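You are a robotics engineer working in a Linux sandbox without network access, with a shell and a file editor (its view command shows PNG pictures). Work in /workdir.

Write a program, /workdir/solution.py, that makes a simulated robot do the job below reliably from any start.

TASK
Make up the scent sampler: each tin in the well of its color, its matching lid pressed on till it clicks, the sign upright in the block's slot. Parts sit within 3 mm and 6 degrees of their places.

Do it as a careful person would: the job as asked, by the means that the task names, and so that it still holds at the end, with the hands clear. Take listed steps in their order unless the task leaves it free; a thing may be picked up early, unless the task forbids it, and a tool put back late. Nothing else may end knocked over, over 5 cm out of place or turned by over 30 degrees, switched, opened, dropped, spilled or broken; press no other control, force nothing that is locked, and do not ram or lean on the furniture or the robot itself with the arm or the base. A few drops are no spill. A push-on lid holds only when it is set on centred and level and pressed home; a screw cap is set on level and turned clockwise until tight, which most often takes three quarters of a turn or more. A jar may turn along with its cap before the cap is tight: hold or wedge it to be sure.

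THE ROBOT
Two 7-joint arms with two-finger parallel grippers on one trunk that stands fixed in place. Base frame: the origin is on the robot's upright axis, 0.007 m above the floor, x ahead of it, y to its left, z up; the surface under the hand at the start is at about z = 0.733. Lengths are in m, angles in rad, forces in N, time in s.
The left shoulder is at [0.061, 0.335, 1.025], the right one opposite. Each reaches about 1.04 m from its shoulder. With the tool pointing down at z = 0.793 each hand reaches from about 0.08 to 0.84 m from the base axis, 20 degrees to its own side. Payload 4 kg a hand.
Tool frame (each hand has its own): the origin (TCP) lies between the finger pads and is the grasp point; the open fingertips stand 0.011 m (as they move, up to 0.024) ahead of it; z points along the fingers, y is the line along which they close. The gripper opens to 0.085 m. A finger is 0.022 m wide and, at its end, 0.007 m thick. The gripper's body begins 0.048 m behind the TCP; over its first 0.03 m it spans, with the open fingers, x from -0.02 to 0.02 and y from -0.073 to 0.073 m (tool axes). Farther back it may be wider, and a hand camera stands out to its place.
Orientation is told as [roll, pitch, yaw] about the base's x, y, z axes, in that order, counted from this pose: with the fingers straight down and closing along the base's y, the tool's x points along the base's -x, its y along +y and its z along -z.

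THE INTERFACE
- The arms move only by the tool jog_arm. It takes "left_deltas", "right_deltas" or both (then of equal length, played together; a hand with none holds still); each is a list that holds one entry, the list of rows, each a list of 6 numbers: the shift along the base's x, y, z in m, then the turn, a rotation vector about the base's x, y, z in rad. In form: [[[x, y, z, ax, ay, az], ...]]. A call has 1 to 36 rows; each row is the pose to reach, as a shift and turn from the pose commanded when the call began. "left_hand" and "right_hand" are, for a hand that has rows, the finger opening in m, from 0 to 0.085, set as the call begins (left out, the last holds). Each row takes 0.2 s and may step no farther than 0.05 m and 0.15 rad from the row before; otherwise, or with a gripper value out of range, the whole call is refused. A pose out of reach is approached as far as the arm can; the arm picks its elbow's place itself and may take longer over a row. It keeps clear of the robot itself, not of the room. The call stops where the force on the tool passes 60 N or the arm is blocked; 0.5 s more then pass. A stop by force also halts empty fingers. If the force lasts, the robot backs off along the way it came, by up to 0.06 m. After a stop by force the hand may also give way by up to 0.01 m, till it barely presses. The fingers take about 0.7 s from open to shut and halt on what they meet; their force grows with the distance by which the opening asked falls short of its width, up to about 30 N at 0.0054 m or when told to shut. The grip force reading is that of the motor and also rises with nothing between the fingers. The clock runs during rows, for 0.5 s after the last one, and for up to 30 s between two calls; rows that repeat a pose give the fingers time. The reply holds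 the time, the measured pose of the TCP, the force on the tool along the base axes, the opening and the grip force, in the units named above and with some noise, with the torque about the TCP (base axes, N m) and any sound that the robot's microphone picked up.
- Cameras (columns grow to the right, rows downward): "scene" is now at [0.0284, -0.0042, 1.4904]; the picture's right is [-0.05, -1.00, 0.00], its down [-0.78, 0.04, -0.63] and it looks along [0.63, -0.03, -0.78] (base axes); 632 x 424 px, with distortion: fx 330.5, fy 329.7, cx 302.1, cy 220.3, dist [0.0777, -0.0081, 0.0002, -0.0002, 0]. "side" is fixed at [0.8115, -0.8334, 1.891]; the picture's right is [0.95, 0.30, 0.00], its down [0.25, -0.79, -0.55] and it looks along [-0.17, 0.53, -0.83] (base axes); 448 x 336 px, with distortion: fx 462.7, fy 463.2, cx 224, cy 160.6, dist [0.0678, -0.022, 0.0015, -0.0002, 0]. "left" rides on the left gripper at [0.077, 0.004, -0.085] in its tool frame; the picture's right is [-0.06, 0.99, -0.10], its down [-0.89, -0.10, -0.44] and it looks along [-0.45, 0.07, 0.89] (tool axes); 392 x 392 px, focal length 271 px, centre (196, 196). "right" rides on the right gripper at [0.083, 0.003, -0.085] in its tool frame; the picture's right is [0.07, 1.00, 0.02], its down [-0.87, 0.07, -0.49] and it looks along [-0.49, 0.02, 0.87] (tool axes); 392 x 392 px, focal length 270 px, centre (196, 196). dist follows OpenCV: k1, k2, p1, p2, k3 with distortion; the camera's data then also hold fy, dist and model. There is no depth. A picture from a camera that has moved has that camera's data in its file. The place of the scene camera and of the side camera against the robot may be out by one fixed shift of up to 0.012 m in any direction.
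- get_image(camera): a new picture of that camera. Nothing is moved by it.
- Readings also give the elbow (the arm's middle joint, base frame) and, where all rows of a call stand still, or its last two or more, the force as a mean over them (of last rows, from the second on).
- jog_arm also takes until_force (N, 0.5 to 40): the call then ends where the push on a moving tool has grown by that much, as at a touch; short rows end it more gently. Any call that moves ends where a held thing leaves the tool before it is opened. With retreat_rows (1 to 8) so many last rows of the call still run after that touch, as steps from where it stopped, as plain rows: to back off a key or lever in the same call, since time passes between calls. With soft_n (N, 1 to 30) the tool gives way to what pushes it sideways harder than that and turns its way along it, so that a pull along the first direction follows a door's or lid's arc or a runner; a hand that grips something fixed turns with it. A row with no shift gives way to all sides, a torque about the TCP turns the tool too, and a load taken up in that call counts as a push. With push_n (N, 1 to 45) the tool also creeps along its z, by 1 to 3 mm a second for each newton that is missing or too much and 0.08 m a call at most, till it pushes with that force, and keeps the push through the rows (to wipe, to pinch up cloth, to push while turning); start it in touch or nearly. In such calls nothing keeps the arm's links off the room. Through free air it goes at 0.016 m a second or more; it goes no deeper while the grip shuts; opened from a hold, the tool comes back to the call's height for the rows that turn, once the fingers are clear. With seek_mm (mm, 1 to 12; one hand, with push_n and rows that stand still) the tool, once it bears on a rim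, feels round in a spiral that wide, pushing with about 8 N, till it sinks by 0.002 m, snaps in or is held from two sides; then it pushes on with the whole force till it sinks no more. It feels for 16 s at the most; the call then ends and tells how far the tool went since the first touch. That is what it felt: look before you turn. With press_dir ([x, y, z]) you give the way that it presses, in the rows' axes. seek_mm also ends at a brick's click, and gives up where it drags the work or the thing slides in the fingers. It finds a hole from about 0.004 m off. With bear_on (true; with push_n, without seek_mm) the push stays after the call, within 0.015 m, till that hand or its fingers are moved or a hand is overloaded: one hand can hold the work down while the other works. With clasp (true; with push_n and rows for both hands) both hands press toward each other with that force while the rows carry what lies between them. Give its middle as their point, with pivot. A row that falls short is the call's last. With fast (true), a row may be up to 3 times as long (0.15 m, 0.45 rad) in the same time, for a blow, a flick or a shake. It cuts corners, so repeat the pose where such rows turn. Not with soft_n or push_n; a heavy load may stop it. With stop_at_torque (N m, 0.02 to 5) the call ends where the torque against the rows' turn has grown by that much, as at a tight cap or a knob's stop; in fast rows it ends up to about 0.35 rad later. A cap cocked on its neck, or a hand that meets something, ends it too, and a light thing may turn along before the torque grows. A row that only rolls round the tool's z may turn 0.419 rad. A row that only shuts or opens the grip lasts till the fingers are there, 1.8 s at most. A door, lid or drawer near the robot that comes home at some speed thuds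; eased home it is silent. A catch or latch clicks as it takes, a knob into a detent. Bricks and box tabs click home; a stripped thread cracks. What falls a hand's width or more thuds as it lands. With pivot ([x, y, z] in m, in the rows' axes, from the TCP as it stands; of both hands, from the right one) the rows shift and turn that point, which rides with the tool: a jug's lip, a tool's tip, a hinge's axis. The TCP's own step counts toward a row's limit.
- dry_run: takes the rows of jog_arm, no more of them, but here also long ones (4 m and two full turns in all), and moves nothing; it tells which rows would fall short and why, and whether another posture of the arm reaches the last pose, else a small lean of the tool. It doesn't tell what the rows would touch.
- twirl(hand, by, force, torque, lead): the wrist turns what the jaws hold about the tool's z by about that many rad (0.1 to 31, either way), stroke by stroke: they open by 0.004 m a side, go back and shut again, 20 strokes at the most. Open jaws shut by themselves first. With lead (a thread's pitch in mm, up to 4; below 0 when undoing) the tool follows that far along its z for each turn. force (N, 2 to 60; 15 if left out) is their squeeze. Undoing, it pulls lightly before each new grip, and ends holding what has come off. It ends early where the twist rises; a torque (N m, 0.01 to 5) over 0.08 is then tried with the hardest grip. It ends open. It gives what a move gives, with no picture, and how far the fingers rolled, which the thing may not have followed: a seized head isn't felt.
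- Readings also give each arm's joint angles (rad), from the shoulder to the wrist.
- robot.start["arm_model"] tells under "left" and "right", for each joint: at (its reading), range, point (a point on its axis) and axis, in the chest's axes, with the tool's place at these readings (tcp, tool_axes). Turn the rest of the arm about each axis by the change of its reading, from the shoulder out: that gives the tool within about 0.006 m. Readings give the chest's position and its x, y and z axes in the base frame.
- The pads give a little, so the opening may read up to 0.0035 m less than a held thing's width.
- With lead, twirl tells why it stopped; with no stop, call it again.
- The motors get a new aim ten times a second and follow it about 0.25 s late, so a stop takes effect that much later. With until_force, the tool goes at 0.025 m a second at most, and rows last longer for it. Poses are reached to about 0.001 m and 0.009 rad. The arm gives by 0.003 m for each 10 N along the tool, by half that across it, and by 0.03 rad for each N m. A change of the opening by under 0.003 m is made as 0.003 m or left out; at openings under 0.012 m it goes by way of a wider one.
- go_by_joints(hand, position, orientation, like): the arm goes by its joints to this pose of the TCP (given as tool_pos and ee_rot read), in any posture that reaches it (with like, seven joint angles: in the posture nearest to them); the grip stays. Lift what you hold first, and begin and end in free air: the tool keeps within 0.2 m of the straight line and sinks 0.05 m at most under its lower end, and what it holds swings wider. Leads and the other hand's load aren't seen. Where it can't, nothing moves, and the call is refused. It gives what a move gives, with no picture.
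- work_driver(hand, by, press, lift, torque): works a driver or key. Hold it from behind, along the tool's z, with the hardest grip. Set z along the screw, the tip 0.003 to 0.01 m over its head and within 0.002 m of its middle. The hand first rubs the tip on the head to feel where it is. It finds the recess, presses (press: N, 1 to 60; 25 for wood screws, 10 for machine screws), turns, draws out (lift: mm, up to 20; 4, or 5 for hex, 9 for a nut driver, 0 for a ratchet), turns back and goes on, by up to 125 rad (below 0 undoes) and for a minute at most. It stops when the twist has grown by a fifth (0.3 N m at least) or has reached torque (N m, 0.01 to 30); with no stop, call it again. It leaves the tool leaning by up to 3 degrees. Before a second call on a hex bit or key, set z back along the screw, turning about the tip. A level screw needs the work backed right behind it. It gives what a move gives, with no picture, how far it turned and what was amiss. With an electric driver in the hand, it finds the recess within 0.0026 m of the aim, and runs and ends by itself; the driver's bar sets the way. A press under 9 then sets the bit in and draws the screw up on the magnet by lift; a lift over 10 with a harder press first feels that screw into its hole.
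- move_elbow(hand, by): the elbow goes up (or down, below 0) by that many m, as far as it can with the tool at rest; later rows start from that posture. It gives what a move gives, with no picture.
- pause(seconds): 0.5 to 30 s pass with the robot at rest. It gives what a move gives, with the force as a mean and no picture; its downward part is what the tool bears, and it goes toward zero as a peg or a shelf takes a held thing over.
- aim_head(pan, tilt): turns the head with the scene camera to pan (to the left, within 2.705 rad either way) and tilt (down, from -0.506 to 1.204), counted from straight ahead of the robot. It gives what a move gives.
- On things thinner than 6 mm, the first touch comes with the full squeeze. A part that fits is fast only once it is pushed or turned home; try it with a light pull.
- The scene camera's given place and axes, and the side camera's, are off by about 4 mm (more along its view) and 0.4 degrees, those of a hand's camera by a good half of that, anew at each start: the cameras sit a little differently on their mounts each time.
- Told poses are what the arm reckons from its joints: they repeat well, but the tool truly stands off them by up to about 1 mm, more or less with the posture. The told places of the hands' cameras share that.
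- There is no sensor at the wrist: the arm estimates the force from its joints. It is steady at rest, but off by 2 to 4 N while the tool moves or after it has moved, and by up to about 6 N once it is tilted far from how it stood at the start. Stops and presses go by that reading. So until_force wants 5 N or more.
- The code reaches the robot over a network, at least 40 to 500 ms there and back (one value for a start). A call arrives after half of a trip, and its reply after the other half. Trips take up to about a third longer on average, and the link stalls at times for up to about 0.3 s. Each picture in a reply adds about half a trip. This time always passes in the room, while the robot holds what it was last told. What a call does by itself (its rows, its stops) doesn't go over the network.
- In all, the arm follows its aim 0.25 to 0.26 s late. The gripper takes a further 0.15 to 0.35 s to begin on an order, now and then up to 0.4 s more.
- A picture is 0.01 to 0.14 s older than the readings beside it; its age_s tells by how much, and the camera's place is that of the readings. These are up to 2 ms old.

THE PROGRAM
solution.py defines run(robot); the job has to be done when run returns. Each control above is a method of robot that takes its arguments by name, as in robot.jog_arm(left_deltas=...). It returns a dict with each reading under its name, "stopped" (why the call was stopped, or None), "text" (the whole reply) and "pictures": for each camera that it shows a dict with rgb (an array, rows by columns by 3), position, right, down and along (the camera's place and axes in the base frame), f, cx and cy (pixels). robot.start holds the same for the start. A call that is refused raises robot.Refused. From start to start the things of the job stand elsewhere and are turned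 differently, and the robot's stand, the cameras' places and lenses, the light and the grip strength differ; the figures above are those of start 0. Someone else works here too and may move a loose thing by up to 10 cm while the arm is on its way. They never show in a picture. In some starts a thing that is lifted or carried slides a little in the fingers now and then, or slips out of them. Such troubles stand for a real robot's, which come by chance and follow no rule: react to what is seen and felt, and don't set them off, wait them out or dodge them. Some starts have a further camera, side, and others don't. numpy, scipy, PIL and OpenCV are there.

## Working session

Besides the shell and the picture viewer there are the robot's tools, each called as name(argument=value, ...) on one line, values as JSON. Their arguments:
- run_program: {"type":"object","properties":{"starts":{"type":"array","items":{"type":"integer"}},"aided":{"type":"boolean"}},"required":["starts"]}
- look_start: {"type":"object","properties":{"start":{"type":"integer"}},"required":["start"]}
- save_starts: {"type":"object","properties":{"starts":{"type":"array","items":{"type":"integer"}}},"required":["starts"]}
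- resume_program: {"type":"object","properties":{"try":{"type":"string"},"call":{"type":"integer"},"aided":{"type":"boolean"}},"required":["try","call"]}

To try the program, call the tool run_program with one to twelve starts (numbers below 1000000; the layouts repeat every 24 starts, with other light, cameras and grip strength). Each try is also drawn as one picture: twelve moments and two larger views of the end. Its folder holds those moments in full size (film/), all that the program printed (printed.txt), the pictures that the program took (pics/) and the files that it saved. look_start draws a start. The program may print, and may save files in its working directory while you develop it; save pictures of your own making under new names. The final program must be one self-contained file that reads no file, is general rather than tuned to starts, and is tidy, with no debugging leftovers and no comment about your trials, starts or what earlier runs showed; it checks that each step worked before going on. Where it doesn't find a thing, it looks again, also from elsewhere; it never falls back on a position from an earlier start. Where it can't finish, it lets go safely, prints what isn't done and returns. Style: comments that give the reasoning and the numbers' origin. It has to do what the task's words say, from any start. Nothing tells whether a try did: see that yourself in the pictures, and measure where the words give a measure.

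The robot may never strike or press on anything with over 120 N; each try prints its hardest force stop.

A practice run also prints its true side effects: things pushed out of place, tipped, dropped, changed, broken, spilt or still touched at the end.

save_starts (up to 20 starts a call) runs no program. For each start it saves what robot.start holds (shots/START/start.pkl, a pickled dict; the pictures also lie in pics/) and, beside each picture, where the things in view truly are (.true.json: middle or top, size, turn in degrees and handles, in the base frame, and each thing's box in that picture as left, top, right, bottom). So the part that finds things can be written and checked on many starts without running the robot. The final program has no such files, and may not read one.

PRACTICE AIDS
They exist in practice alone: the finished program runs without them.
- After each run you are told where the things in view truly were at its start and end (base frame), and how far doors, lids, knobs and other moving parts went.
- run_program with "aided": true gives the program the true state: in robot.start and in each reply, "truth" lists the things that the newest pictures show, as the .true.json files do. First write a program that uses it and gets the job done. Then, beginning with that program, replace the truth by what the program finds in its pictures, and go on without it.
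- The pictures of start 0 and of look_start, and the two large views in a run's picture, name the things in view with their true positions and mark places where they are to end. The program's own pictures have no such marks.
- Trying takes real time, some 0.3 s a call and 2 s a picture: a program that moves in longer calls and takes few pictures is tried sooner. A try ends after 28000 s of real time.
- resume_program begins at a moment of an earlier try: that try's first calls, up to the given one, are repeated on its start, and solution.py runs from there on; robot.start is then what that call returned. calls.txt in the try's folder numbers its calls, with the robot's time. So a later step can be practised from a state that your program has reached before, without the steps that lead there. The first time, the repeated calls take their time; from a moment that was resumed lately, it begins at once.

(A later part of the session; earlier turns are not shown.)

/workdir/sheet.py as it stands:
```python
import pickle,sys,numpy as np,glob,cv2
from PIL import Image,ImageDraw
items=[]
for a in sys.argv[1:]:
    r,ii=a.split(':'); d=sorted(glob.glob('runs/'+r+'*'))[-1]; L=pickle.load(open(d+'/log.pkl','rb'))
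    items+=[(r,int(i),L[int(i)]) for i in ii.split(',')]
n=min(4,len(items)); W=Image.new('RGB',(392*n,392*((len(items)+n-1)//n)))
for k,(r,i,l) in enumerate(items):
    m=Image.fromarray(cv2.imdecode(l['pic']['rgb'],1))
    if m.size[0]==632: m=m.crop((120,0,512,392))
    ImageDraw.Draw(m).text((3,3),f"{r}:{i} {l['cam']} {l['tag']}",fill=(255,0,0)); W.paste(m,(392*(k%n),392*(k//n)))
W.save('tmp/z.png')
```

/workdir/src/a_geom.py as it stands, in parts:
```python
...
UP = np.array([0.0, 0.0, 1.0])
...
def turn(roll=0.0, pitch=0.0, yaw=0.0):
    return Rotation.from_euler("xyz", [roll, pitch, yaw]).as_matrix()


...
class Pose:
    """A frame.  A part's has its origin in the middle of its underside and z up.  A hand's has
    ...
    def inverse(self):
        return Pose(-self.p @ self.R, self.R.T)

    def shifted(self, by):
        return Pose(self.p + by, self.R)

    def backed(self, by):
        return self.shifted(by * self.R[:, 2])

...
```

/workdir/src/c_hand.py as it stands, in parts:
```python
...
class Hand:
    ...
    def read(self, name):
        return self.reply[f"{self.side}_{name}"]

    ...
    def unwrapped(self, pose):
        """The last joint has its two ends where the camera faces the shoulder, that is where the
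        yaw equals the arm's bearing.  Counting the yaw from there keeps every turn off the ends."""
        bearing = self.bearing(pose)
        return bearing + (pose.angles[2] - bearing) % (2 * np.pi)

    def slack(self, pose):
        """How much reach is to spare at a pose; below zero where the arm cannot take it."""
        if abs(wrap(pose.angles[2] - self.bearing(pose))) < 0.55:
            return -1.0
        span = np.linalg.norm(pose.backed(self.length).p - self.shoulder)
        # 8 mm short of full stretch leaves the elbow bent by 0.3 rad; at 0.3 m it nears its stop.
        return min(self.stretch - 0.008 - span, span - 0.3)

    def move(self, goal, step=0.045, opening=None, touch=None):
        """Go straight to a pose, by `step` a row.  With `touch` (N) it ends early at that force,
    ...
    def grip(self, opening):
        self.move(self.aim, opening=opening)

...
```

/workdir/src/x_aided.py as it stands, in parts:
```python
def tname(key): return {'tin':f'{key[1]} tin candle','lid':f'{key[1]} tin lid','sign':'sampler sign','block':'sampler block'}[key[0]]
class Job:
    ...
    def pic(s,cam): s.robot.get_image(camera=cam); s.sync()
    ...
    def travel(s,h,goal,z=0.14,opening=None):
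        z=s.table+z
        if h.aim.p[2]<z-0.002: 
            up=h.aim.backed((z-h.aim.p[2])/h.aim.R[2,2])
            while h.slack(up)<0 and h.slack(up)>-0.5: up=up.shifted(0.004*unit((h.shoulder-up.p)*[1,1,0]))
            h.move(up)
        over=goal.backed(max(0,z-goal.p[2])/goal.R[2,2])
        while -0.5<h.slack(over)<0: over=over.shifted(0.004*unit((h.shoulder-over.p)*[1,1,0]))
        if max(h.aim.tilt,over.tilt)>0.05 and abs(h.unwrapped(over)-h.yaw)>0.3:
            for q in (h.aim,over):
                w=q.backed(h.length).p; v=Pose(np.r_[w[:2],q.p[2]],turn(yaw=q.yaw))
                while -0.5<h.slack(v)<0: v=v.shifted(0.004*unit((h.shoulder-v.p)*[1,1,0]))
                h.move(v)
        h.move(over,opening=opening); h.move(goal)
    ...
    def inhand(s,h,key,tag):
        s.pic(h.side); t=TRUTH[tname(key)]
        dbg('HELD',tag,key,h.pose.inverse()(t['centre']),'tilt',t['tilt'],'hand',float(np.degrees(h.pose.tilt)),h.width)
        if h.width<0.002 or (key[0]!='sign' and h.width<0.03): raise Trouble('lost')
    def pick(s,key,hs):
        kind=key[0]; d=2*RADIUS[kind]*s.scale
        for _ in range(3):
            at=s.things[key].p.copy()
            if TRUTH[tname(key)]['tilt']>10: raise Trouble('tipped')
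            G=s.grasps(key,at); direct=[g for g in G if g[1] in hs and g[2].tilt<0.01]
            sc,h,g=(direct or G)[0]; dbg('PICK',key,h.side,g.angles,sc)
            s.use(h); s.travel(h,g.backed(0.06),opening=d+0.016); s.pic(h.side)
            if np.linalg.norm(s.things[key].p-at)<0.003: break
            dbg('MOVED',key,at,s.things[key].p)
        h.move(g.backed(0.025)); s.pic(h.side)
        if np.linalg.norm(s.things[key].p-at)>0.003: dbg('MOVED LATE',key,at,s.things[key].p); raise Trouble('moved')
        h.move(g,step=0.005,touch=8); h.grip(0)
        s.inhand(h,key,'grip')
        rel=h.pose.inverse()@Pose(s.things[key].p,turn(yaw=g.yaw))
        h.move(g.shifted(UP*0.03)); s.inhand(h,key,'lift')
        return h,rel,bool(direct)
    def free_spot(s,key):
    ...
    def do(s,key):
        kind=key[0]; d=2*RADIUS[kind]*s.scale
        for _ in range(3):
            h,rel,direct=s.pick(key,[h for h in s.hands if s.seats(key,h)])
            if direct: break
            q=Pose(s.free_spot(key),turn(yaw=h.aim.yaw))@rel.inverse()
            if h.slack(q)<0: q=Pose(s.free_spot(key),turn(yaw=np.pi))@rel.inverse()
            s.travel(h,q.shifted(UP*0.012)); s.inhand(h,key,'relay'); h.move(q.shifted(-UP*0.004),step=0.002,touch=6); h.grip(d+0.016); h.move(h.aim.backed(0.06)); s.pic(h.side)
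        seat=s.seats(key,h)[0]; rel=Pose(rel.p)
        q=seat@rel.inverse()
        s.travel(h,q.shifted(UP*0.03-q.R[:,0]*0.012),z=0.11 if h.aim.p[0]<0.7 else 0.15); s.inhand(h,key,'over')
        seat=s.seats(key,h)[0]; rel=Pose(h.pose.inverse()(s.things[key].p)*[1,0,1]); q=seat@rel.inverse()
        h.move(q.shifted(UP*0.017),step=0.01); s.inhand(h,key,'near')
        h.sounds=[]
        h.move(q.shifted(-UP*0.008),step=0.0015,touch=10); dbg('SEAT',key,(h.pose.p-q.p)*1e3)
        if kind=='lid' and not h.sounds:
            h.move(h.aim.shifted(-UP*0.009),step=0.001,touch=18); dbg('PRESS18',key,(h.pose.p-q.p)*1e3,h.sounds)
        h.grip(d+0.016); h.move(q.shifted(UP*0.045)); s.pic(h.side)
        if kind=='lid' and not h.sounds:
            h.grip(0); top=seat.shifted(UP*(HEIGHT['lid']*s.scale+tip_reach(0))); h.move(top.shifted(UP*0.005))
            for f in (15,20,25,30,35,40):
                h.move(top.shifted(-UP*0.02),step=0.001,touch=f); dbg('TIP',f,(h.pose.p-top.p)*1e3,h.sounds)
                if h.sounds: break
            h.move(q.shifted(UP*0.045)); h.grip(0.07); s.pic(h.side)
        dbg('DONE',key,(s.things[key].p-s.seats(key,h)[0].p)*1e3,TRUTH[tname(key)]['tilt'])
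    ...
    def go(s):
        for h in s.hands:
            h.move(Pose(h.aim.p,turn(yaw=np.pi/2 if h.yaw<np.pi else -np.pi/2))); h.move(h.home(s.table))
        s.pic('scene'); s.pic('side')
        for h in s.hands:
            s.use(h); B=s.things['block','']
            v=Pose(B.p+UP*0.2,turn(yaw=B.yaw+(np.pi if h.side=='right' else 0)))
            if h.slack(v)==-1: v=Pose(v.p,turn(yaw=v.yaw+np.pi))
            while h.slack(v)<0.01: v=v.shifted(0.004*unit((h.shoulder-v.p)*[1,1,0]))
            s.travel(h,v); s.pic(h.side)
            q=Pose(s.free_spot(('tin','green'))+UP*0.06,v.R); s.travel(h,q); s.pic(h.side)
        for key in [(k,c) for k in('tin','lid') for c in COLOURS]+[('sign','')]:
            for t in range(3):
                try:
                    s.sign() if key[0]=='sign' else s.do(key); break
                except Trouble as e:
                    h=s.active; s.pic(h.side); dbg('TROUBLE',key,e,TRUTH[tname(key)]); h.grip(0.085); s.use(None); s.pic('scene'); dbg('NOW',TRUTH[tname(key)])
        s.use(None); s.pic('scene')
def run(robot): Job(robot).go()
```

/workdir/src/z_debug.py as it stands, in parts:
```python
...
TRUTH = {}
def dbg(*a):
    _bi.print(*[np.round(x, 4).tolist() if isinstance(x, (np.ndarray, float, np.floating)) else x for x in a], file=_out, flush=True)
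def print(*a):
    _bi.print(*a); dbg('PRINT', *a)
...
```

```bash
cd /workdir; grep -A22 -m1 "PICK" runs/006_start1/trace.txt | cut -c1-150; grep -A12 "PRESS18 ('lid', 'purple')" runs/006_start1/trace.txt | cut -c1-190;  grep -A22 -m1 "PICK ('lid', 'pink')" runs/006_start8/trace.txt | cut -c1-260; python3 sheet.py 006_start1:6,7,8 006_start8:$(grep -A16 -m1 "PICK ('lid', 'pink')" runs/006_start8/trace.txt | grep PIC\  | awk '{print $3}' | paste -sd,)
```

```text
PICK ('tin', 'purple') left [0.0, 0.0, -1.3963] 2.5826
  #22 r 45.4 2  [0.48, 0.1901, 0.8804] [0.0, -0.002, 1.307] F [1.9, -1.4, 1.5] w 0.0852 0.1 j [0.6, 0.7, -2.5]
  #23 r 51.1 19  [0.2807, -0.6193, 0.9604] [-0.003, 0.002, 3.14] F [1.3, 0.4, 1.2] w 0.0852 0.0 j [-0.1, 1.9, 0.9]
  #24 r 52.1 1  [0.2807, -0.6193, 0.9604] [-0.003, 0.002, 3.14] F [1.3, 0.6, 1.1] w 0.0852 0.1 j [-0.1, 1.9, 0.9]
  #25 l 56.3 13 {'left_hand': 0.0652} [0.5869, 0.206, 0.8813] [0.002, 0.002, -1.402] F [0.1, -0.6, -1.8] w 0.0652 0.0 j [0.5, 1.4, -1.7]
  #26 l 57.3 1  [0.5875, 0.2054, 0.8399] [0.002, 0.002, -1.402] F [-0.6, -0.2, -1.0] w 0.0652 0.0 j [0.5, 1.5, -1.7]
  #27 PIC 6 left pic<pick<do<go
MOVED ('tin', 'purple') [0.587, 0.205, 0.741] [0.632, 0.163, 0.741]
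PICK ('tin', 'purple') left [0.0, 0.0, 1.5708] 2.6
  #28 l 59.5 1  [0.587, 0.2053, 0.8801] [0.002, 0.002, -1.402] F [0.4, 0.0, -1.0] w 0.0652 0.0 j [0.5, 1.4, -1.7]
  #29 l 62.8 12 {'left_hand': 0.0652} [0.6095, 0.1842, 0.8801] [-0.002, -0.002, -3.056] F [-0.6, -0.1, -0.5] w 0.0652 0.1 j [0.1, 1.3, -0.3]
  #30 l 66.8 12 {'left_hand': 0.0652} [0.6318, 0.1633, 0.881] [0.003, -0.002, 1.571] F [0.0, 0.4, -2.5] w 0.0652 0.0 j [-0.4, 1.1, 1.1]
  #31 l 67.9 1  [0.6313, 0.1629, 0.8396] [0.002, -0.002, 1.571] F [0.2, -0.7, -1.7] w 0.0652 0.1 j [-0.3, 1.2, 1.1]
  #32 PIC 7 left pic<pick<do<go
MOVED ('tin', 'purple') [0.632, 0.163, 0.741] [0.65, 0.148, 0.741]
PICK ('tin', 'purple') left [0.0, 0.0, 1.5708] 2.6
  #33 l 69.4 1  [0.6312, 0.1633, 0.8806] [0.002, 0.0, 1.571] F [-0.7, 0.3, -0.8] w 0.0652 0.0 j [-0.4, 1.1, 1.1]
  #34 l 70.4 1 {'left_hand': 0.0652} [0.6496, 0.1482, 0.8812] [0.002, -0.002, 1.571] F [-0.2, 0.0, -1.9] w 0.0652 0.1 j [-0.3, 1.0, 1.1]
  #35 l 72.1 1  [0.6498, 0.1478, 0.8399] [0.0, 0.0, 1.57] F [-0.3, 0.2, -2.3] w 0.0652 0.0 j [-0.3, 1.1, 1.1]
  #36 PIC 8 left pic<pick<do<go
  #37 l 73.7 1  [0.6495, 0.1482, 0.8043] [0.001, -0.002, 1.57] F [0.6, -0.3, -2.2] w 0.0652 0.1 j [-0.3, 1.1, 1.1]
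  #38 PIC 9 left pic<pick<do<go
  #39 l 76.3 6 {'until_force': 8} [0.6501, 0.1481, 0.78] [0.0, -0.002, 1.57] F [0.4, 0.3, -1.3] w 0.0652 0.0 j [-0.3, 1.1, 1.1]
PRESS18 ('lid', 'purple') [0.8759, -0.2711, -2.2219] []
  #222 l 339.1 1 {'left_hand': 0.0708} [0.6872, 0.0529, 0.8] [-0.007, -0.002, 1.311] F [-0.6, -1.1, -1.2] w 0.0712 0.0 j [-0.6, 0.7, 1.2] heard: snap
  #223 l 340.3 2  [0.6856, 0.0535, 0.8479] [0.0, 0.0, 1.302] F [0.6, -1.2, -1.5] w 0.0712 0.0 j [-0.6, 0.6, 1.2]
  #224 PIC 67 left pic<do<go<run
DONE ('lid', 'purple') [0.5418, 0.9017, -0.4211] 0
PICK ('lid', 'green') left [0.0, 0.0, 1.5708] 2.6
  #225 l 341.9 1  [0.6851, 0.0527, 0.8803] [-0.002, 0.0, 1.302] F [0.1, -0.2, -0.4] w 0.0712 0.0 j [-0.6, 0.6, 1.3]
  #226 l 345.0 11 {'left_hand': 0.0708} [0.3381, -0.2792, 0.8801] [0.0, -0.003, 1.565] F [1.0, -0.1, -2.4] w 0.0712 0.0 j [-0.5, 0.7, 0.3]
  #227 l 346.4 2  [0.3386, -0.2788, 0.8214] [0.0, -0.003, 1.565] F [-0.4, 0.0, -1.6] w 0.0712 0.1 j [-0.5, 0.8, 0.2]
  #228 PIC 68 left pic<pick<do<go
  #229 l 348.0 1  [0.3384, -0.2786, 0.7858] [0.002, -0.003, 1.564] F [-0.9, -0.9, -2.5] w 0.0712 0.0 j [-0.5, 0.8, 0.2]
  #230 PIC 69 left pic<pick<do<go
  #231 l 350.5 6 {'until_force': 8} [0.3383, -0.2788, 0.761] [0.002, -0.003, 1.566] F [-0.5, -0.1, -1.0] w 0.0712 0.1 j [-0.5, 0.8, 0.2]
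PICK ('lid', 'pink') right [0.0, 0.6283, -2.7925] 1.2494
  #269 r 353.1 1  [0.6619, -0.034, 0.8834] [0.005, -0.004, 1.585] F [0.8, -1.4, -0.3] w 0.0707 0.0 j [0.4, 0.7, -1.9]
  #270 r 353.9 1  [0.6616, -0.0339, 0.8831] [0.007, -0.003, 1.585] F [0.7, -1.3, -0.6] w 0.0707 0.0 j [0.4, 0.7, -1.9]
  #271 r 357.5 14  [0.6793, -0.3171, 0.8837] [0.007, -0.004, -2.794] F [0.2, -0.9, 0.4] w 0.0707 0.0 j [-0.1, 1.0, 0.3]
  #272 r 359.0 5 {'right_hand': 0.073} [0.8499, -0.2546, 0.8841] [0.003, 0.625, -2.794] F [-1.7, -1.9, 1.0] w 0.0736 0.1 j [-0.2, 1.1, 0.4]
  #273 r 360.1 2  [0.8974, -0.2373, 0.814] [0.005, 0.628, -2.794] F [0.5, -1.3, 0.2] w 0.0736 0.3 j [-0.2, 0.9, 0.4]
  #274 PIC 77 right pic<pick<do<go
  #275 r 361.0 1  [0.9175, -0.2306, 0.7891] [0.007, 0.632, -2.793] F [-0.3, -2.3, 0.3] w 0.0736 0.2 j [-0.2, 0.7, 0.4]
  #276 PIC 78 right pic<pick<do<go
  #277 r 362.9 6 {'until_force': 8} [0.9304, -0.2254, 0.7656] [0.005, 0.626, -2.794] F [-0.2, -2.5, 0.9] w 0.0736 0.0 j [-0.2, 0.6, 0.4]
  #278 r 364.7 1 {'right_hand': 0.0} [0.9304, -0.2256, 0.7659] [0.005, 0.628, -2.794] F [-0.2, -2.5, 1.1] w 0.0569 29.8 j [-0.2, 0.6, 0.4]
  #279 PIC 79 right pic<inhand<pick<do
HELD grip ('lid', 'pink') [-0.0015, -0.0001, -0.0207] tilt 0 hand 35.9827 0.0569
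  #280 r 365.6 1  [0.9304, -0.2257, 0.7957] [0.006, 0.625, -2.794] F [0.9, -1.3, 0.3] w 0.0569 29.8 j [-0.2, 0.6, 0.4]
  #281 PIC 80 right pic<inhand<pick<do
HELD lift ('lid', 'pink') [0.0002, -0.0006, -0.0217] tilt 0 hand 35.8113 0.0569
  #282 r 366.9 3  [0.8703, -0.2476, 0.8829] [0.003, 0.626, -2.794] F [0.8, -0.9, 0.2] w 0.0569 30.1 j [-0.2, 1.0, 0.4]
  #283 r 368.7 5  [0.6993, -0.3092, 0.8833] [0.007, -0.003, -2.794] F [1.5, -1.4, 0.6] w 0.0569 30.0 j [-0.1, 0.9, 0.3]
  #284 r 372.2 17  [0.227, -0.2958, 0.8833] [0.005, -0.007, -3.03] F [1.7, -1.0, 0.8] w 0.0569 29.5 j [-0.1, 2.5, -0.1] right hand out of reach, approached as far as the arm can: row 12 (row 12: joint 4 at its end (1 is at the shoulder); short by 0.037 m and 0
  #285 PIC 81 right pic<go<run<run
TROUBLE ('lid', 'pink') the right arm fell short: out of reach {'name': 'pink tin lid', 'centre': [0.228, -0.296, 0.863], 'size': [0.057, 0.057, 0.013], 'yaw': -17.0, 'tilt': 36, 'foot_top_z': [0.836, 0.889]}
  #286 r 373.5 1 {'right_hand': 0.085} [0.2271, -0.2958, 0.8833] [0.005, -0.007, -3.03] F [1.5, -0.9, 0.7] w 0.0851 0.1 j [-0.1, 2.5, -0.1] heard: thud
  #287 r 376.5 8  [0.2807, -0.6193, 0.9649] [-0.002, 0.002, -3.141] F [-0.6, -1.9, 0.1] w 0.0851 0.0 j [0.5, 1.9, 1.1] heard: thud
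```

View /workdir/tmp/z.png

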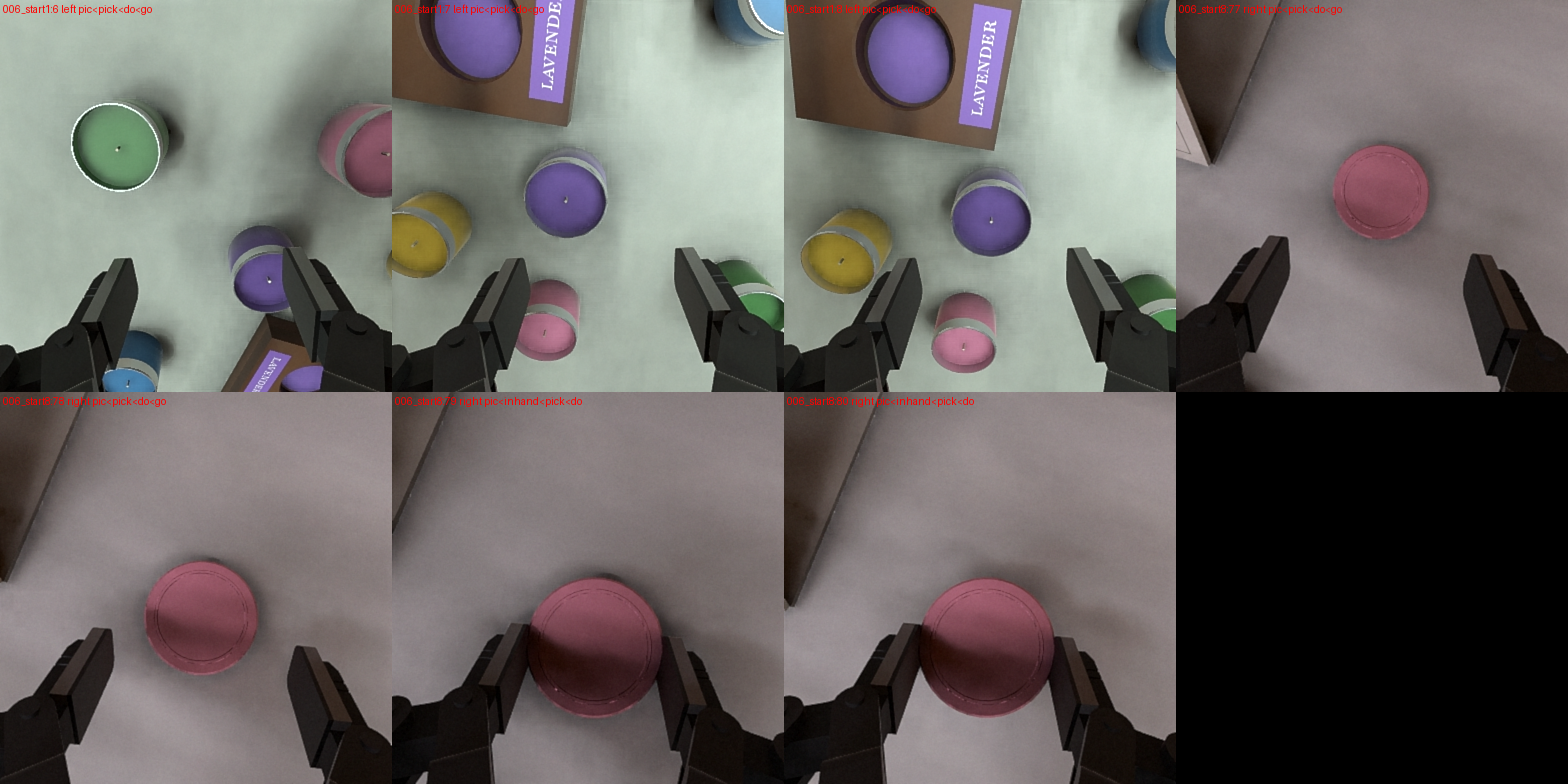

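```bash
cd /workdir; python3 - <<'EOF'
s=open('src/x_aided.py').read()
s=s.replace("w=q.backed(h.length).p; v=Pose(np.r_[w[:2],q.p[2]],turn(yaw=q.yaw))","v=Pose(q.p,turn(yaw=q.yaw))")
s=s.replace("h=s.active; s.pic(h.side); dbg('TROUBLE',key,e,TRUTH[tname(key)]); h.grip(0.085);","h=s.active\n                    if h is None: break\n                    s.pic(h.side); dbg('TROUBLE',key,e,TRUTH[tname(key)]); h.grip(0.085);")
s=s.replace("""            q=Pose(s.free_spot(key),turn(yaw=h.aim.yaw))@rel.inverse()
            if h.slack(q)<0: q=Pose(s.free_spot(key),turn(yaw=np.pi))@rel.inverse()
""","""            sp=s.free_spot(key)
            q=min([q for q in [Pose(sp,turn(yaw=h.aim.yaw+a))@rel.inverse() for a in np.arange(0,6.28,0.2)] if min(h.slack(q),h.slack(q.backed(0.15)))>0.01],key=lambda q:abs(h.unwrapped(q)-h.yaw))
""")
s=s.replace("s.pic('scene'); s.pic('side')","s.pic('scene')\n        if 'side' in s.robot.start['pictures']: s.pic('side')")
s=s.replace("h.move(g.backed(0.025)); s.pic(h.side)","h.move(g.backed(0.025))").replace("h.move(g.shifted(UP*0.03)); s.inhand(h,key,'lift')","h.move(g.shifted(UP*0.03))")
open('src/x_aided.py','w').write(s)
EOF
cat src/a_geom.py src/c_hand.py src/x_aided.py src/z_debug.py > solution.py; python3 -c "import solution"
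```

```text
(no output)
```

run_program(starts=[2,3,7,13,18,20,21], aided=true)

```text
start 2: the program ran to its end; ended at 421 s after 310 calls; force stops 0; side effects: none; picture: runs/007_start2/film.png
truly, at the start (base frame, m): sampler block middle [0.457, -0.035, 0.747], turned 9.0 degrees; purple tin candle middle [0.586, 0.237, 0.752], turned 27.0 degrees; green tin candle middle [0.794, 0.219, 0.752], turned -40.0 degrees; yellow tin candle middle [0.662, 0.078, 0.752], turned -85.0 degrees; pink tin candle middle [0.466, -0.143, 0.752], turned 112.0 degrees; blue tin candle middle [0.362, 0.134, 0.752], turned 141.0 degrees; sampler sign middle [0.71, -0.129, 0.785], turned 75.0 degrees; purple tin lid middle [0.689, -0.307, 0.739], turned -166.0 degrees; green tin lid middle [0.514, -0.287, 0.739], turned 132.0 degrees; yellow tin lid middle [0.569, -0.186, 0.739], turned -29.0 degrees; pink tin lid middle [0.386, -0.358, 0.739], turned -48.0 degrees; blue tin lid middle [0.554, -0.384, 0.739], turned -28.0 degrees; sign rest middle [0.71, -0.129, 0.744], turned -105.0 degrees
truly, at the end (base frame, m): sampler block middle [0.353, -0.02, 0.747], turned 16.0 degrees; purple tin candle middle [0.218, -0.061, 0.767], turned -46.0 degrees; green tin candle middle [0.285, -0.042, 0.767], turned -115.0 degrees; yellow tin candle middle [0.353, -0.023, 0.767], turned -165.0 degrees; pink tin candle middle [0.422, -0.003, 0.776], turned 75.0 degrees; blue tin candle middle [0.488, 0.016, 0.767], turned 44.0 degrees; sampler sign middle [0.38, 0.106, 0.735], turned -163.0 degrees; purple tin lid middle [0.218, -0.061, 0.783], turned -60.0 degrees; green tin lid middle [0.285, -0.042, 0.784], turned -122.0 degrees; yellow tin lid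 middle [0.353, -0.023, 0.784], turned 71.0 degrees; pink tin lid middle [0.415, -0.005, 0.79], turned 96.0 degrees; blue tin lid middle [0.488, 0.016, 0.783], turned 54.0 degrees

start 3: the program crashed; ended at 151 s after 93 calls; force stops 0; side effects: none; picture: runs/007_start3/film.png
truly, at the start (base frame, m): sampler block middle [0.7, -0.072, 0.763], turned -89.0 degrees; purple tin candle middle [0.612, 0.228, 0.768], turned 59.0 degrees; green tin candle middle [0.516, 0.12, 0.768], turned -49.0 degrees; yellow tin candle middle [0.547, 0.012, 0.768], turned -59.0 degrees; pink tin candle middle [0.486, 0.311, 0.768], turned 92.0 degrees; blue tin candle middle [0.799, 0.044, 0.768], turned -155.0 degrees; sampler sign middle [0.807, -0.102, 0.8], turned 90.0 degrees; purple tin lid middle [0.688, -0.482, 0.756], turned -59.0 degrees; green tin lid middle [0.435, -0.223, 0.756], turned -112.0 degrees; yellow tin lid middle [0.519, -0.13, 0.756], turned 62.0 degrees; pink tin lid middle [0.713, -0.377, 0.756], turned 108.0 degrees; blue tin lid middle [0.516, -0.317, 0.756], turned -131.0 degrees
truly, at the end (base frame, m): sampler block middle [0.7, -0.072, 0.763], turned -89.0 degrees; purple tin candle middle [0.695, 0.066, 0.783], turned 59.0 degrees; green tin candle middle [0.521, 0.131, 0.768], turned -49.0 degrees; yellow tin candle middle [0.547, 0.012, 0.768], turned -59.0 degrees; pink tin candle middle [0.486, 0.311, 0.768], turned 92.0 degrees; blue tin candle middle [0.799, 0.044, 0.768], turned -155.0 degrees; sampler sign middle [0.807, -0.102, 0.8], turned 90.0 degrees; purple tin lid middle [0.688, -0.482, 0.756], turned -59.0 degrees; green tin lid middle [0.435, -0.223, 0.756], turned -112.0 degrees; yellow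 tin lid middle [0.519, -0.13, 0.756], turned 62.0 degrees; pink tin lid middle [0.713, -0.377, 0.756], turned 108.0 degrees; blue tin lid middle [0.516, -0.317, 0.756], turned -131.0 degrees; sign rest middle [0.807, -0.102, 0.76], turned -90.0 degrees
Traceback (most recent call last):
  File "solution.py", line 432, in run
    try: _run(spy)
         ~~~~^^^^^
  File "solution.py", line 394, in run
    def run(robot): Job(robot).go()
                    ~~~~~~~~~~~~~^^
  File "solution.py", line 388, in go
    s.sign() if key[0]=='sign' else s.do(key); break
                                    ~~~~^^^^^
  File "solution.py", line 330, in do
    seat=s.seats(key,h)[0]; rel=Pose(rel.p)
         ~~~~~~~~~~~~~~^^^
IndexError: list index out of range

start 7: the program ran to its end; ended at 537 s after 348 calls; force stops 0; side effects: none; picture: runs/007_start7/film.png
truly, at the start (base frame, m): sampler block middle [0.694, -0.076, 0.752], turned -82.0 degrees; purple tin candle middle [0.444, 0.003, 0.757], turned 166.0 degrees; green tin candle middle [0.803, 0.009, 0.757], turned -63.0 degrees; yellow tin candle middle [0.632, 0.168, 0.757], turned 86.0 degrees; pink tin candle middle [0.437, 0.127, 0.757], turned -138.0 degrees; blue tin candle middle [0.762, 0.245, 0.757], turned 3.0 degrees; sampler sign middle [0.817, -0.158, 0.79], turned 97.0 degrees; purple tin lid middle [0.562, -0.449, 0.744], turned 167.0 degrees; green tin lid middle [0.549, -0.059, 0.744], turned 104.0 degrees; yellow tin lid middle [0.77, -0.351, 0.744], turned 19.0 degrees; pink tin lid middle [0.588, -0.36, 0.744], turned 11.0 degrees; blue tin lid middle [0.471, -0.164, 0.744], turned -83.0 degrees
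truly, at the end (base frame, m): sampler block middle [0.694, -0.076, 0.752], turned -82.0 degrees; purple tin candle middle [0.672, 0.064, 0.772], turned 175.0 degrees; green tin candle middle [0.682, -0.007, 0.772], turned -54.0 degrees; yellow tin candle middle [0.692, -0.076, 0.772], turned 92.0 degrees; pink tin candle middle [0.702, -0.146, 0.772], turned -131.0 degrees; blue tin candle middle [0.711, -0.217, 0.772], turned 11.0 degrees; sampler sign middle [0.735, -0.069, 0.798], turned 98.0 degrees; purple tin lid middle [0.672, 0.064, 0.788], turned 176.0 degrees; green tin lid middle [0.682, -0.007, 0.788], turned 112.0 degrees; yellow tin lid middle [0.692, -0.076, 0.788], turned 27.0 degrees; pink tin lid middle [0.702, -0.146, 0.788], turned 19.0 degrees; blue tin lid middle [0.711, -0.217, 0.788], turned -74.0 degrees

start 13: the program ran to its end; ended at 460 s after 324 calls; force stops 0; side effects: none; picture: runs/007_start13/film.png
truly, at the start (base frame, m): sampler block middle [0.606, -0.167, 0.758], turned -90.0 degrees; purple tin candle middle [0.663, 0.217, 0.763], turned -53.0 degrees; green tin candle middle [0.35, 0.074, 0.763], turned 35.0 degrees; yellow tin candle middle [0.734, 0.035, 0.763], turned -54.0 degrees; pink tin candle middle [0.325, -0.021, 0.763], turned -164.0 degrees; blue tin candle middle [0.73, -0.029, 0.763], turned 20.0 degrees; sampler sign middle [0.765, -0.287, 0.794], turned -57.0 degrees; purple tin lid middle [0.566, -0.429, 0.752], turned -91.0 degrees; green tin lid middle [0.663, -0.545, 0.752], turned -134.0 degrees; yellow tin lid middle [0.385, -0.258, 0.752], turned 70.0 degrees; pink tin lid middle [0.693, -0.439, 0.752], turned 164.0 degrees; blue tin lid middle [0.424, -0.12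, 0.752], turned 167.0 degrees; sign rest middle [0.765, -0.287, 0.755], turned -57.0 degrees
truly, at the end (base frame, m): sampler block middle [0.606, -0.167, 0.758], turned -90.0 degrees; purple tin candle middle [0.605, -0.036, 0.777], turned -54.0 degrees; green tin candle middle [0.605, -0.101, 0.777], turned 35.0 degrees; yellow tin candle middle [0.605, -0.166, 0.777], turned -54.0 degrees; pink tin candle middle [0.604, -0.232, 0.777], turned -164.0 degrees; blue tin candle middle [0.604, -0.298, 0.777], turned 20.0 degrees; sampler sign middle [0.649, -0.167, 0.802], turned -90.0 degrees; purple tin lid middle [0.605, -0.036, 0.792], turned -91.0 degrees; green tin lid middle [0.605, -0.101, 0.792], turned -134.0 degrees; yellow tin lid middle [0.605, -0.166, 0.792], turned 71.0 degrees; pink tin lid middle [0.604, -0.232, 0.792], turned 167.0 degrees; blue tin lid middle [0.604, -0.298, 0.792], turned 167.0 degrees

start 18: the program ran to its end; ended at 544 s after 372 calls; force stops 0; side effects: none; picture: runs/007_start18/film.png
truly, at the start (base frame, m): sampler block middle [0.66, -0.027, 0.746], turned -100.0 degrees; purple tin candle middle [0.418, -0.042, 0.751], turned -132.0 degrees; green tin candle middle [0.452, 0.043, 0.751], turned -69.0 degrees; yellow tin candle middle [0.525, 0.323, 0.751], turned -84.0 degrees; pink tin candle middle [0.727, 0.276, 0.751], turned -68.0 degrees; blue tin candle middle [0.698, 0.199, 0.751], turned -156.0 degrees; sampler sign middle [0.799, -0.046, 0.782], turned 73.0 degrees; purple tin lid middle [0.505, -0.173, 0.739], turned 115.0 degrees; green tin lid middle [0.565, -0.437, 0.739], turned -38.0 degrees; yellow tin lid middle [0.756, -0.348, 0.739], turned 158.0 degrees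; pink tin lid middle [0.869, -0.247, 0.739], turned 69.0 degrees; blue tin lid middle [0.612, -0.27, 0.739], turned -17.0 degrees
truly, at the end (base frame, m): sampler block middle [0.66, -0.027, 0.746], turned -100.0 degrees; purple tin candle middle [0.682, 0.105, 0.765], turned -141.0 degrees; green tin candle middle [0.67, 0.039, 0.765], turned -77.0 degrees; yellow tin candle middle [0.658, -0.026, 0.765], turned -94.0 degrees; pink tin candle middle [0.646, -0.093, 0.765], turned -77.0 degrees; blue tin candle middle [0.635, -0.159, 0.765], turned -164.0 degrees; sampler sign middle [0.703, -0.035, 0.79], turned 80.0 degrees; purple tin lid middle [0.682, 0.105, 0.78], turned 105.0 degrees; green tin lid middle [0.67, 0.039, 0.78], turned -46.0 degrees; yellow tin lid middle [0.658, -0.026, 0.78], turned 148.0 degrees; pink tin lid middle [0.646, -0.093, 0.78], turned 59.0 degrees; blue tin lid middle [0.635, -0.159, 0.78], turned -24.0 degrees

start 20: the program ran to its end; ended at 486 s after 338 calls; force stops 0; side effects: none; picture: runs/007_start20/film.png
truly, at the start (base frame, m): sampler block middle [0.642, -0.227, 0.757], turned -102.0 degrees; purple tin candle middle [0.611, 0.135, 0.762], turned -101.0 degrees; green tin candle middle [0.719, -0.013, 0.762], turned 137.0 degrees; yellow tin candle middle [0.734, 0.056, 0.762], turned -6.0 degrees; pink tin candle middle [0.513, -0.087, 0.762], turned 162.0 degrees; blue tin candle middle [0.517, 0.029, 0.762], turned -84.0 degrees; sampler sign middle [0.748, -0.28, 0.794], turned 83.0 degrees; purple tin lid middle [0.726, -0.544, 0.75], turned -125.0 degrees; green tin lid middle [0.589, -0.599, 0.75], turned 108.0 degrees; yellow tin lid middle [0.47, -0.195, 0.75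], turned 117.0 degrees; pink tin lid middle [0.518, -0.586, 0.75], turned 152.0 degrees; blue tin lid middle [0.455, -0.344, 0.75], turned -102.0 degrees; sign rest middle [0.748, -0.28, 0.754], turned -97.0 degrees
truly, at the end (base frame, m): sampler block middle [0.642, -0.227, 0.757], turned -102.0 degrees; purple tin candle middle [0.669, -0.091, 0.777], turned -113.0 degrees; green tin candle middle [0.655, -0.159, 0.777], turned 121.0 degrees; yellow tin candle middle [0.64, -0.227, 0.777], turned -17.0 degrees; pink tin candle middle [0.625, -0.294, 0.777], turned 150.0 degrees; blue tin candle middle [0.611, -0.362, 0.777], turned -94.0 degrees; sampler sign middle [0.687, -0.236, 0.803], turned 78.0 degrees; purple tin lid middle [0.669, -0.091, 0.792], turned -137.0 degrees; green tin lid middle [0.655, -0.159, 0.792], turned 156.0 degrees; yellow tin lid middle [0.64, -0.227, 0.792], turned 105.0 degrees; pink tin lid middle [0.625, -0.294, 0.792], turned 140.0 degrees; blue tin lid middle [0.611, -0.362, 0.792], turned -114.0 degrees

start 21: the program ran to its end; ended at 458 s after 331 calls; force stops 0; side effects: none; picture: runs/007_start21/film.png
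truly, at the start (base frame, m): sampler block middle [0.628, -0.092, 0.757], turned -91.0 degrees; purple tin candle middle [0.619, 0.221, 0.762], turned 157.0 degrees; green tin candle middle [0.468, -0.014, 0.762], turned -138.0 degrees; yellow tin candle middle [0.695, 0.112, 0.762], turned 63.0 degrees; pink tin candle middle [0.477, 0.255, 0.762], turned 156.0 degrees; blue tin candle middle [0.417, 0.099, 0.762], turned 56.0 degrees; sampler sign middle [0.746, -0.056, 0.791], turned 84.0 degrees; purple tin lid middle [0.555, -0.33, 0.751], turned 111.0 degrees; green tin lid middle [0.449, -0.213, 0.751], turned 134.0 degrees; yellow tin lid middle [0.755, -0.382, 0.751], turned 158.0 degrees; pink tin lid middle [0.379, -0.192, 0.751], turned 133.0 degrees; blue tin lid middle [0.336, -0.356, 0.751], turned 81.0 degrees; sign rest middle [0.746, -0.056, 0.754], turned -96.0 degrees
truly, at the end (base frame, m): sampler block middle [0.627, -0.092, 0.757], turned -91.0 degrees; purple tin candle middle [0.628, 0.033, 0.775], turned 157.0 degrees; green tin candle middle [0.627, -0.029, 0.775], turned -139.0 degrees; yellow tin candle middle [0.625, -0.091, 0.775], turned 62.0 degrees; pink tin candle middle [0.624, -0.153, 0.775], turned 155.0 degrees; blue tin candle middle [0.623, -0.216, 0.775], turned 55.0 degrees; sampler sign middle [0.668, -0.092, 0.798], turned 89.0 degrees; purple tin lid middle [0.628, 0.033, 0.789], turned 110.0 degrees; green tin lid middle [0.627, -0.029, 0.789], turned 102.0 degrees; yellow tin lid middle [0.625, -0.091, 0.789], turned 157.0 degrees; pink tin lid middle [0.624, -0.153, 0.789], turned 132.0 degrees; blue tin lid middle [0.623, -0.216, 0.789], turned 80.0 degrees
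```

```bash
cd /workdir; cat > summ.py <<'EOF'
import sys,re,glob,numpy as np
for d in sorted(glob.glob('runs/'+sys.argv[1]+'*')):
    print(d); prev=None; tips=[]
    for l in open(d+'/trace.txt'):
        l=l.rstrip()
        if ' PIC ' in l: pic=l.split()[2]
        if l.startswith('HELD'):
            v=np.array(eval(re.search(r'\[.*\]',l).group())); t=int(l.split('tilt')[1].split()[0])
            if 'grip' not in l and (np.abs(v-prev).max()>0.002 or t>1): print('  SLIDE pic',pic,l[5:],np.round((v-prev)*1e3,1))
            prev=v
        elif l.startswith('SEAT'):
            if abs(eval(re.search(r'\[.*\]',l).group())[2])>2: print('  ',l)
        elif l.startswith('DONE'):
            if np.abs(eval(re.search(r'\[.*\]',l).group())).max()>2 or l.split()[-1]!='0': print('  ',l)
        elif l.startswith(('TIP','PRESS')):
            if 'snap' in l or 'TIP 40' in l: tips.append(l[:7]+('' if 'snap' in l else 'NONE'))
        elif not l.startswith(('  #','PICK','CPU','OPEN')): print('  pic',pic,l[:230])
    print('  ',tips)
EOF
python3 summ.py 007
```

```text
runs/007_start13
  pic 68 SIGN right 0.0 0.0
   ['TIP 20 ', 'TIP 25 ', 'TIP 20 ', 'TIP 20 ', 'TIP 25 ']
runs/007_start18
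  pic 76 SIGN right 0.0 0.5236
   ['TIP 25 ', 'TIP 20 ', 'TIP 25 ', 'TIP 25 ', 'TIP 25 ']
runs/007_start2
  pic 41 MOVED ('lid', 'green') [0.514, -0.287, 0.733] [0.556, -0.275, 0.733]
  pic 42 MOVED ('lid', 'green') [0.556, -0.275, 0.733] [0.599, -0.264, 0.733]
  pic 66 SIGN right 0.0 0.0
  SLIDE pic 71 over ('sign', '') [0.0104, -0.0, -0.0337] tilt 29 hand 3.5057 0.0032 [10.7 -0.1  3.8]
  SLIDE pic 72 near ('sign', '') [0.0185, -0.0003, -0.0224] tilt 49 hand 0.4364 0.0032 [ 8.1 -0.3 11.3]
   SEAT ('sign', '') [-0.3558, 0.299, 9.1509]
  SLIDE pic 73 seat ('sign', '') [0.019, 0.0004, -0.0221] tilt 49 hand 0.4364 0.0032 [0.5 0.7 0.3]
   DONE ('sign', '') [42.5442, 79.699, -14.8491] 90
   ['TIP 25 ', 'TIP 20 ', 'TIP 20 ', 'TIP 20 ', 'TIP 25 ']
runs/007_start20
  pic 71 SIGN right 0.0 0.0
   ['TIP 20 ', 'TIP 25 ', 'TIP 25 ', 'TIP 20 ', 'PRESS18']
runs/007_start21
  pic 68 SIGN right 0.0349 0.1745
  SLIDE pic 72 lift ('sign', '') [0.0049, -0.0003, -0.0323] tilt 2 hand 10.3919 0.003 [ 0.2  0.3 -0.8]
   ['TIP 20 ', 'TIP 25 ', 'TIP 25 ', 'TIP 20 ', 'TIP 25 ']
runs/007_start3
  pic 22 Traceback (most recent call last):
  pic 22   File "solution.py", line 432, in run
  pic 22     try: _run(spy)
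  pic 22          ~~~~^^^^^
  pic 22   File "solution.py", line 394, in run
  pic 22     def run(robot): Job(robot).go()
  pic 22                     ~~~~~~~~~~~~~^^
  pic 22   File "solution.py", line 388, in go
  pic 22     s.sign() if key[0]=='sign' else s.do(key); break
  pic 22                                     ~~~~^^^^^
  pic 22   File "solution.py", line 330, in do
  pic 22     seat=s.seats(key,h)[0]; rel=Pose(rel.p)
  pic 22          ~~~~~~~~~~~~~~^^^
  pic 22 IndexError: list index out of range
  pic 22 
   []
runs/007_start7
  SLIDE pic 17 over ('tin', 'green') [0.0011, 0.001, -0.0219] tilt 0 hand 0.4171 0.0529 [ 1.6  0.5 -3.2]
  SLIDE pic 18 near ('tin', 'green') [-0.0008, 0.0009, -0.0194] tilt 0 hand 0.1621 0.0529 [-1.9 -0.1  2.5]
   SEAT ('tin', 'green') [0.624, 0.9019, -3.1428]
  pic 74 SIGN right 0.1745 0.5236
  SLIDE pic 78 lift ('sign', '') [0.0151, -0.0009, -0.0335] tilt 10 hand 30.9666 0.0032 [ 0.  -0.3 -0.3]
   DONE ('sign', '') [-5.501, 0.4647, -0.052] 7
   ['PRESS18', 'TIP 20 ', 'TIP 15 ', 'TIP 15 ', 'PRESS18']
```

```bash
cd /workdir; python3 - <<'EOF'
import pickle
L=pickle.load(open('runs/007_start2/log.pkl','rb')); p=None
for i,l in enumerate(L):
    c=l['T']['sampler block']['centre']
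    if c!=p: print(i,l['tag'],c,l['state']['t'])
    p=c
EOF
grep -A30 "^SIGN" runs/007_start2/trace.txt | grep -v PIC | cut -c1-170 | sed -n 7,14p;  grep -A40 "^SIGN" runs/007_start7/trace.txt | grep -v PIC| cut -c1-170 | sed -n 9,22p; python3 sheet.py 007_start7:75,76,77,78,80,81,82,83
```

```text
0 pic<go<run<run [0.457, -0.035, 0.747] 13.0
71 pic<inhand<sign<go [0.351, -0.018, 0.747] 405.1
72 pic<inhand<sign<go [0.353, -0.02, 0.747] 408.4
73 pic<inhand<sign<go [0.352, -0.02, 0.747] 410.8
74 pic<sign<go<run [0.353, -0.02, 0.747] 412.3
HELD grip ('sign', '') [0.0001, 0.0004, -0.0374] tilt 0 hand 0.2292 0.0032
  #295 r 401.4 8  [0.7099, -0.1291, 0.8575] [0.0, -0.004, -1.832] F [0.7, -0.4, -1.1] w 0.0032 38.7 j [-0.2, 0.7, 0.9]
HELD lift ('sign', '') [-0.0003, 0.0001, -0.0375] tilt 0 hand 0.2292 0.0032
  #297 r 405.1 15  [0.4657, 0.0085, 0.878] [-0.012, -0.06, 0.155] F [22.9, -4.0, 19.9] w 0.0032 38.8 j [-0.7, 1.5, 2.1]
HELD over ('sign', '') [0.0104, -0.0, -0.0337] tilt 29 hand 3.5057 0.0032
  #299 r 408.4 13  [0.325, 0.0249, 0.8673] [-0.003, -0.007, 0.297] F [1.0, -0.6, -0.1] w 0.0032 38.7 j [-0.8, 1.8, 2.0]
HELD near ('sign', '') [0.0185, -0.0003, -0.0224] tilt 49 hand 0.4364 0.0032
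  #301 r 410.8 17 {'until_force': 8} [0.3248, 0.0251, 0.86] [-0.003, -0.007, 0.295] F [0.7, -1.0, 1.3] w 0.0032 38.8 j [-0.8, 1.8, 2.0] stopped in row 8 (right hand): tou
  #329 r 510.9 1 {'right_hand': 0.0} [0.8027, -0.1629, 0.8279] [0.199, 0.508, -1.356] F [3.1, -0.4, 3.2] w 0.0032 34.0 j [-0.5, 0.4, 1.7]
HELD grip ('sign', '') [0.0151, -0.0006, -0.0332] tilt 10 hand 31.0768 0.0032
  #331 r 513.6 8  [0.7961, -0.164, 0.8612] [0.196, 0.507, -1.356] F [2.1, -2.3, 0.1] w 0.0032 33.7 j [-0.5, 0.4, 1.7]
HELD lift ('sign', '') [0.0151, -0.0009, -0.0335] tilt 10 hand 30.9666 0.0032
  #333 r 516.0 6  [0.7406, -0.073, 0.8679] [-0.009, 0.518, -1.438] F [2.6, -1.2, 1.7] w 0.0032 33.4 j [-0.4, 0.4, 1.5]
HELD over ('sign', '') [0.0155, -0.0009, -0.0336] tilt 1 hand 29.6833 0.0032
  #335 r 517.5 2  [0.7416, -0.072, 0.8521] [-0.009, 0.52, -1.438] F [1.3, -1.0, 3.4] w 0.0032 33.9 j [-0.4, 0.4, 1.5]
HELD near ('sign', '') [0.0157, -0.0009, -0.0338] tilt 1 hand 29.7979 0.0032
  #337 r 522.0 17 {'until_force': 8} [0.7415, -0.0718, 0.8354] [-0.007, 0.515, -1.435] F [-1.0, -0.1, 10.8] w 0.0032 33.9 j [-0.4, 0.4, 1.5]
SEAT ('sign', '') [-0.601, 0.6647, -0.552]
HELD seat ('sign', '') [0.0158, -0.0009, -0.034] tilt 1 hand 29.5098 0.0032
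  #339 r 524.1 1 {'right_hand': 0.03} [0.7414, -0.0718, 0.8353] [-0.009, 0.517, -1.435] F [1.7, 0.8, 2.5] w 0.0299 0.0 j [-0.4, 0.4, 1.5]
OPEN {'name': 'sampler sign', 'centre': [0.735, -0.069, 0.798], 'size': [0.129, 0.003, 0.092], 'yaw': 98.0, 'tilt': 7, 'foot_top_z': [0.753, 0.844]}
  #341 r 526.4 5  [0.7445, -0.092, 0.8626] [-0.009, 0.517, -1.435] F [0.9, 0.6, -1.5] w 0.0299 0.0 j [-0.4, 0.4, 1.5]
```

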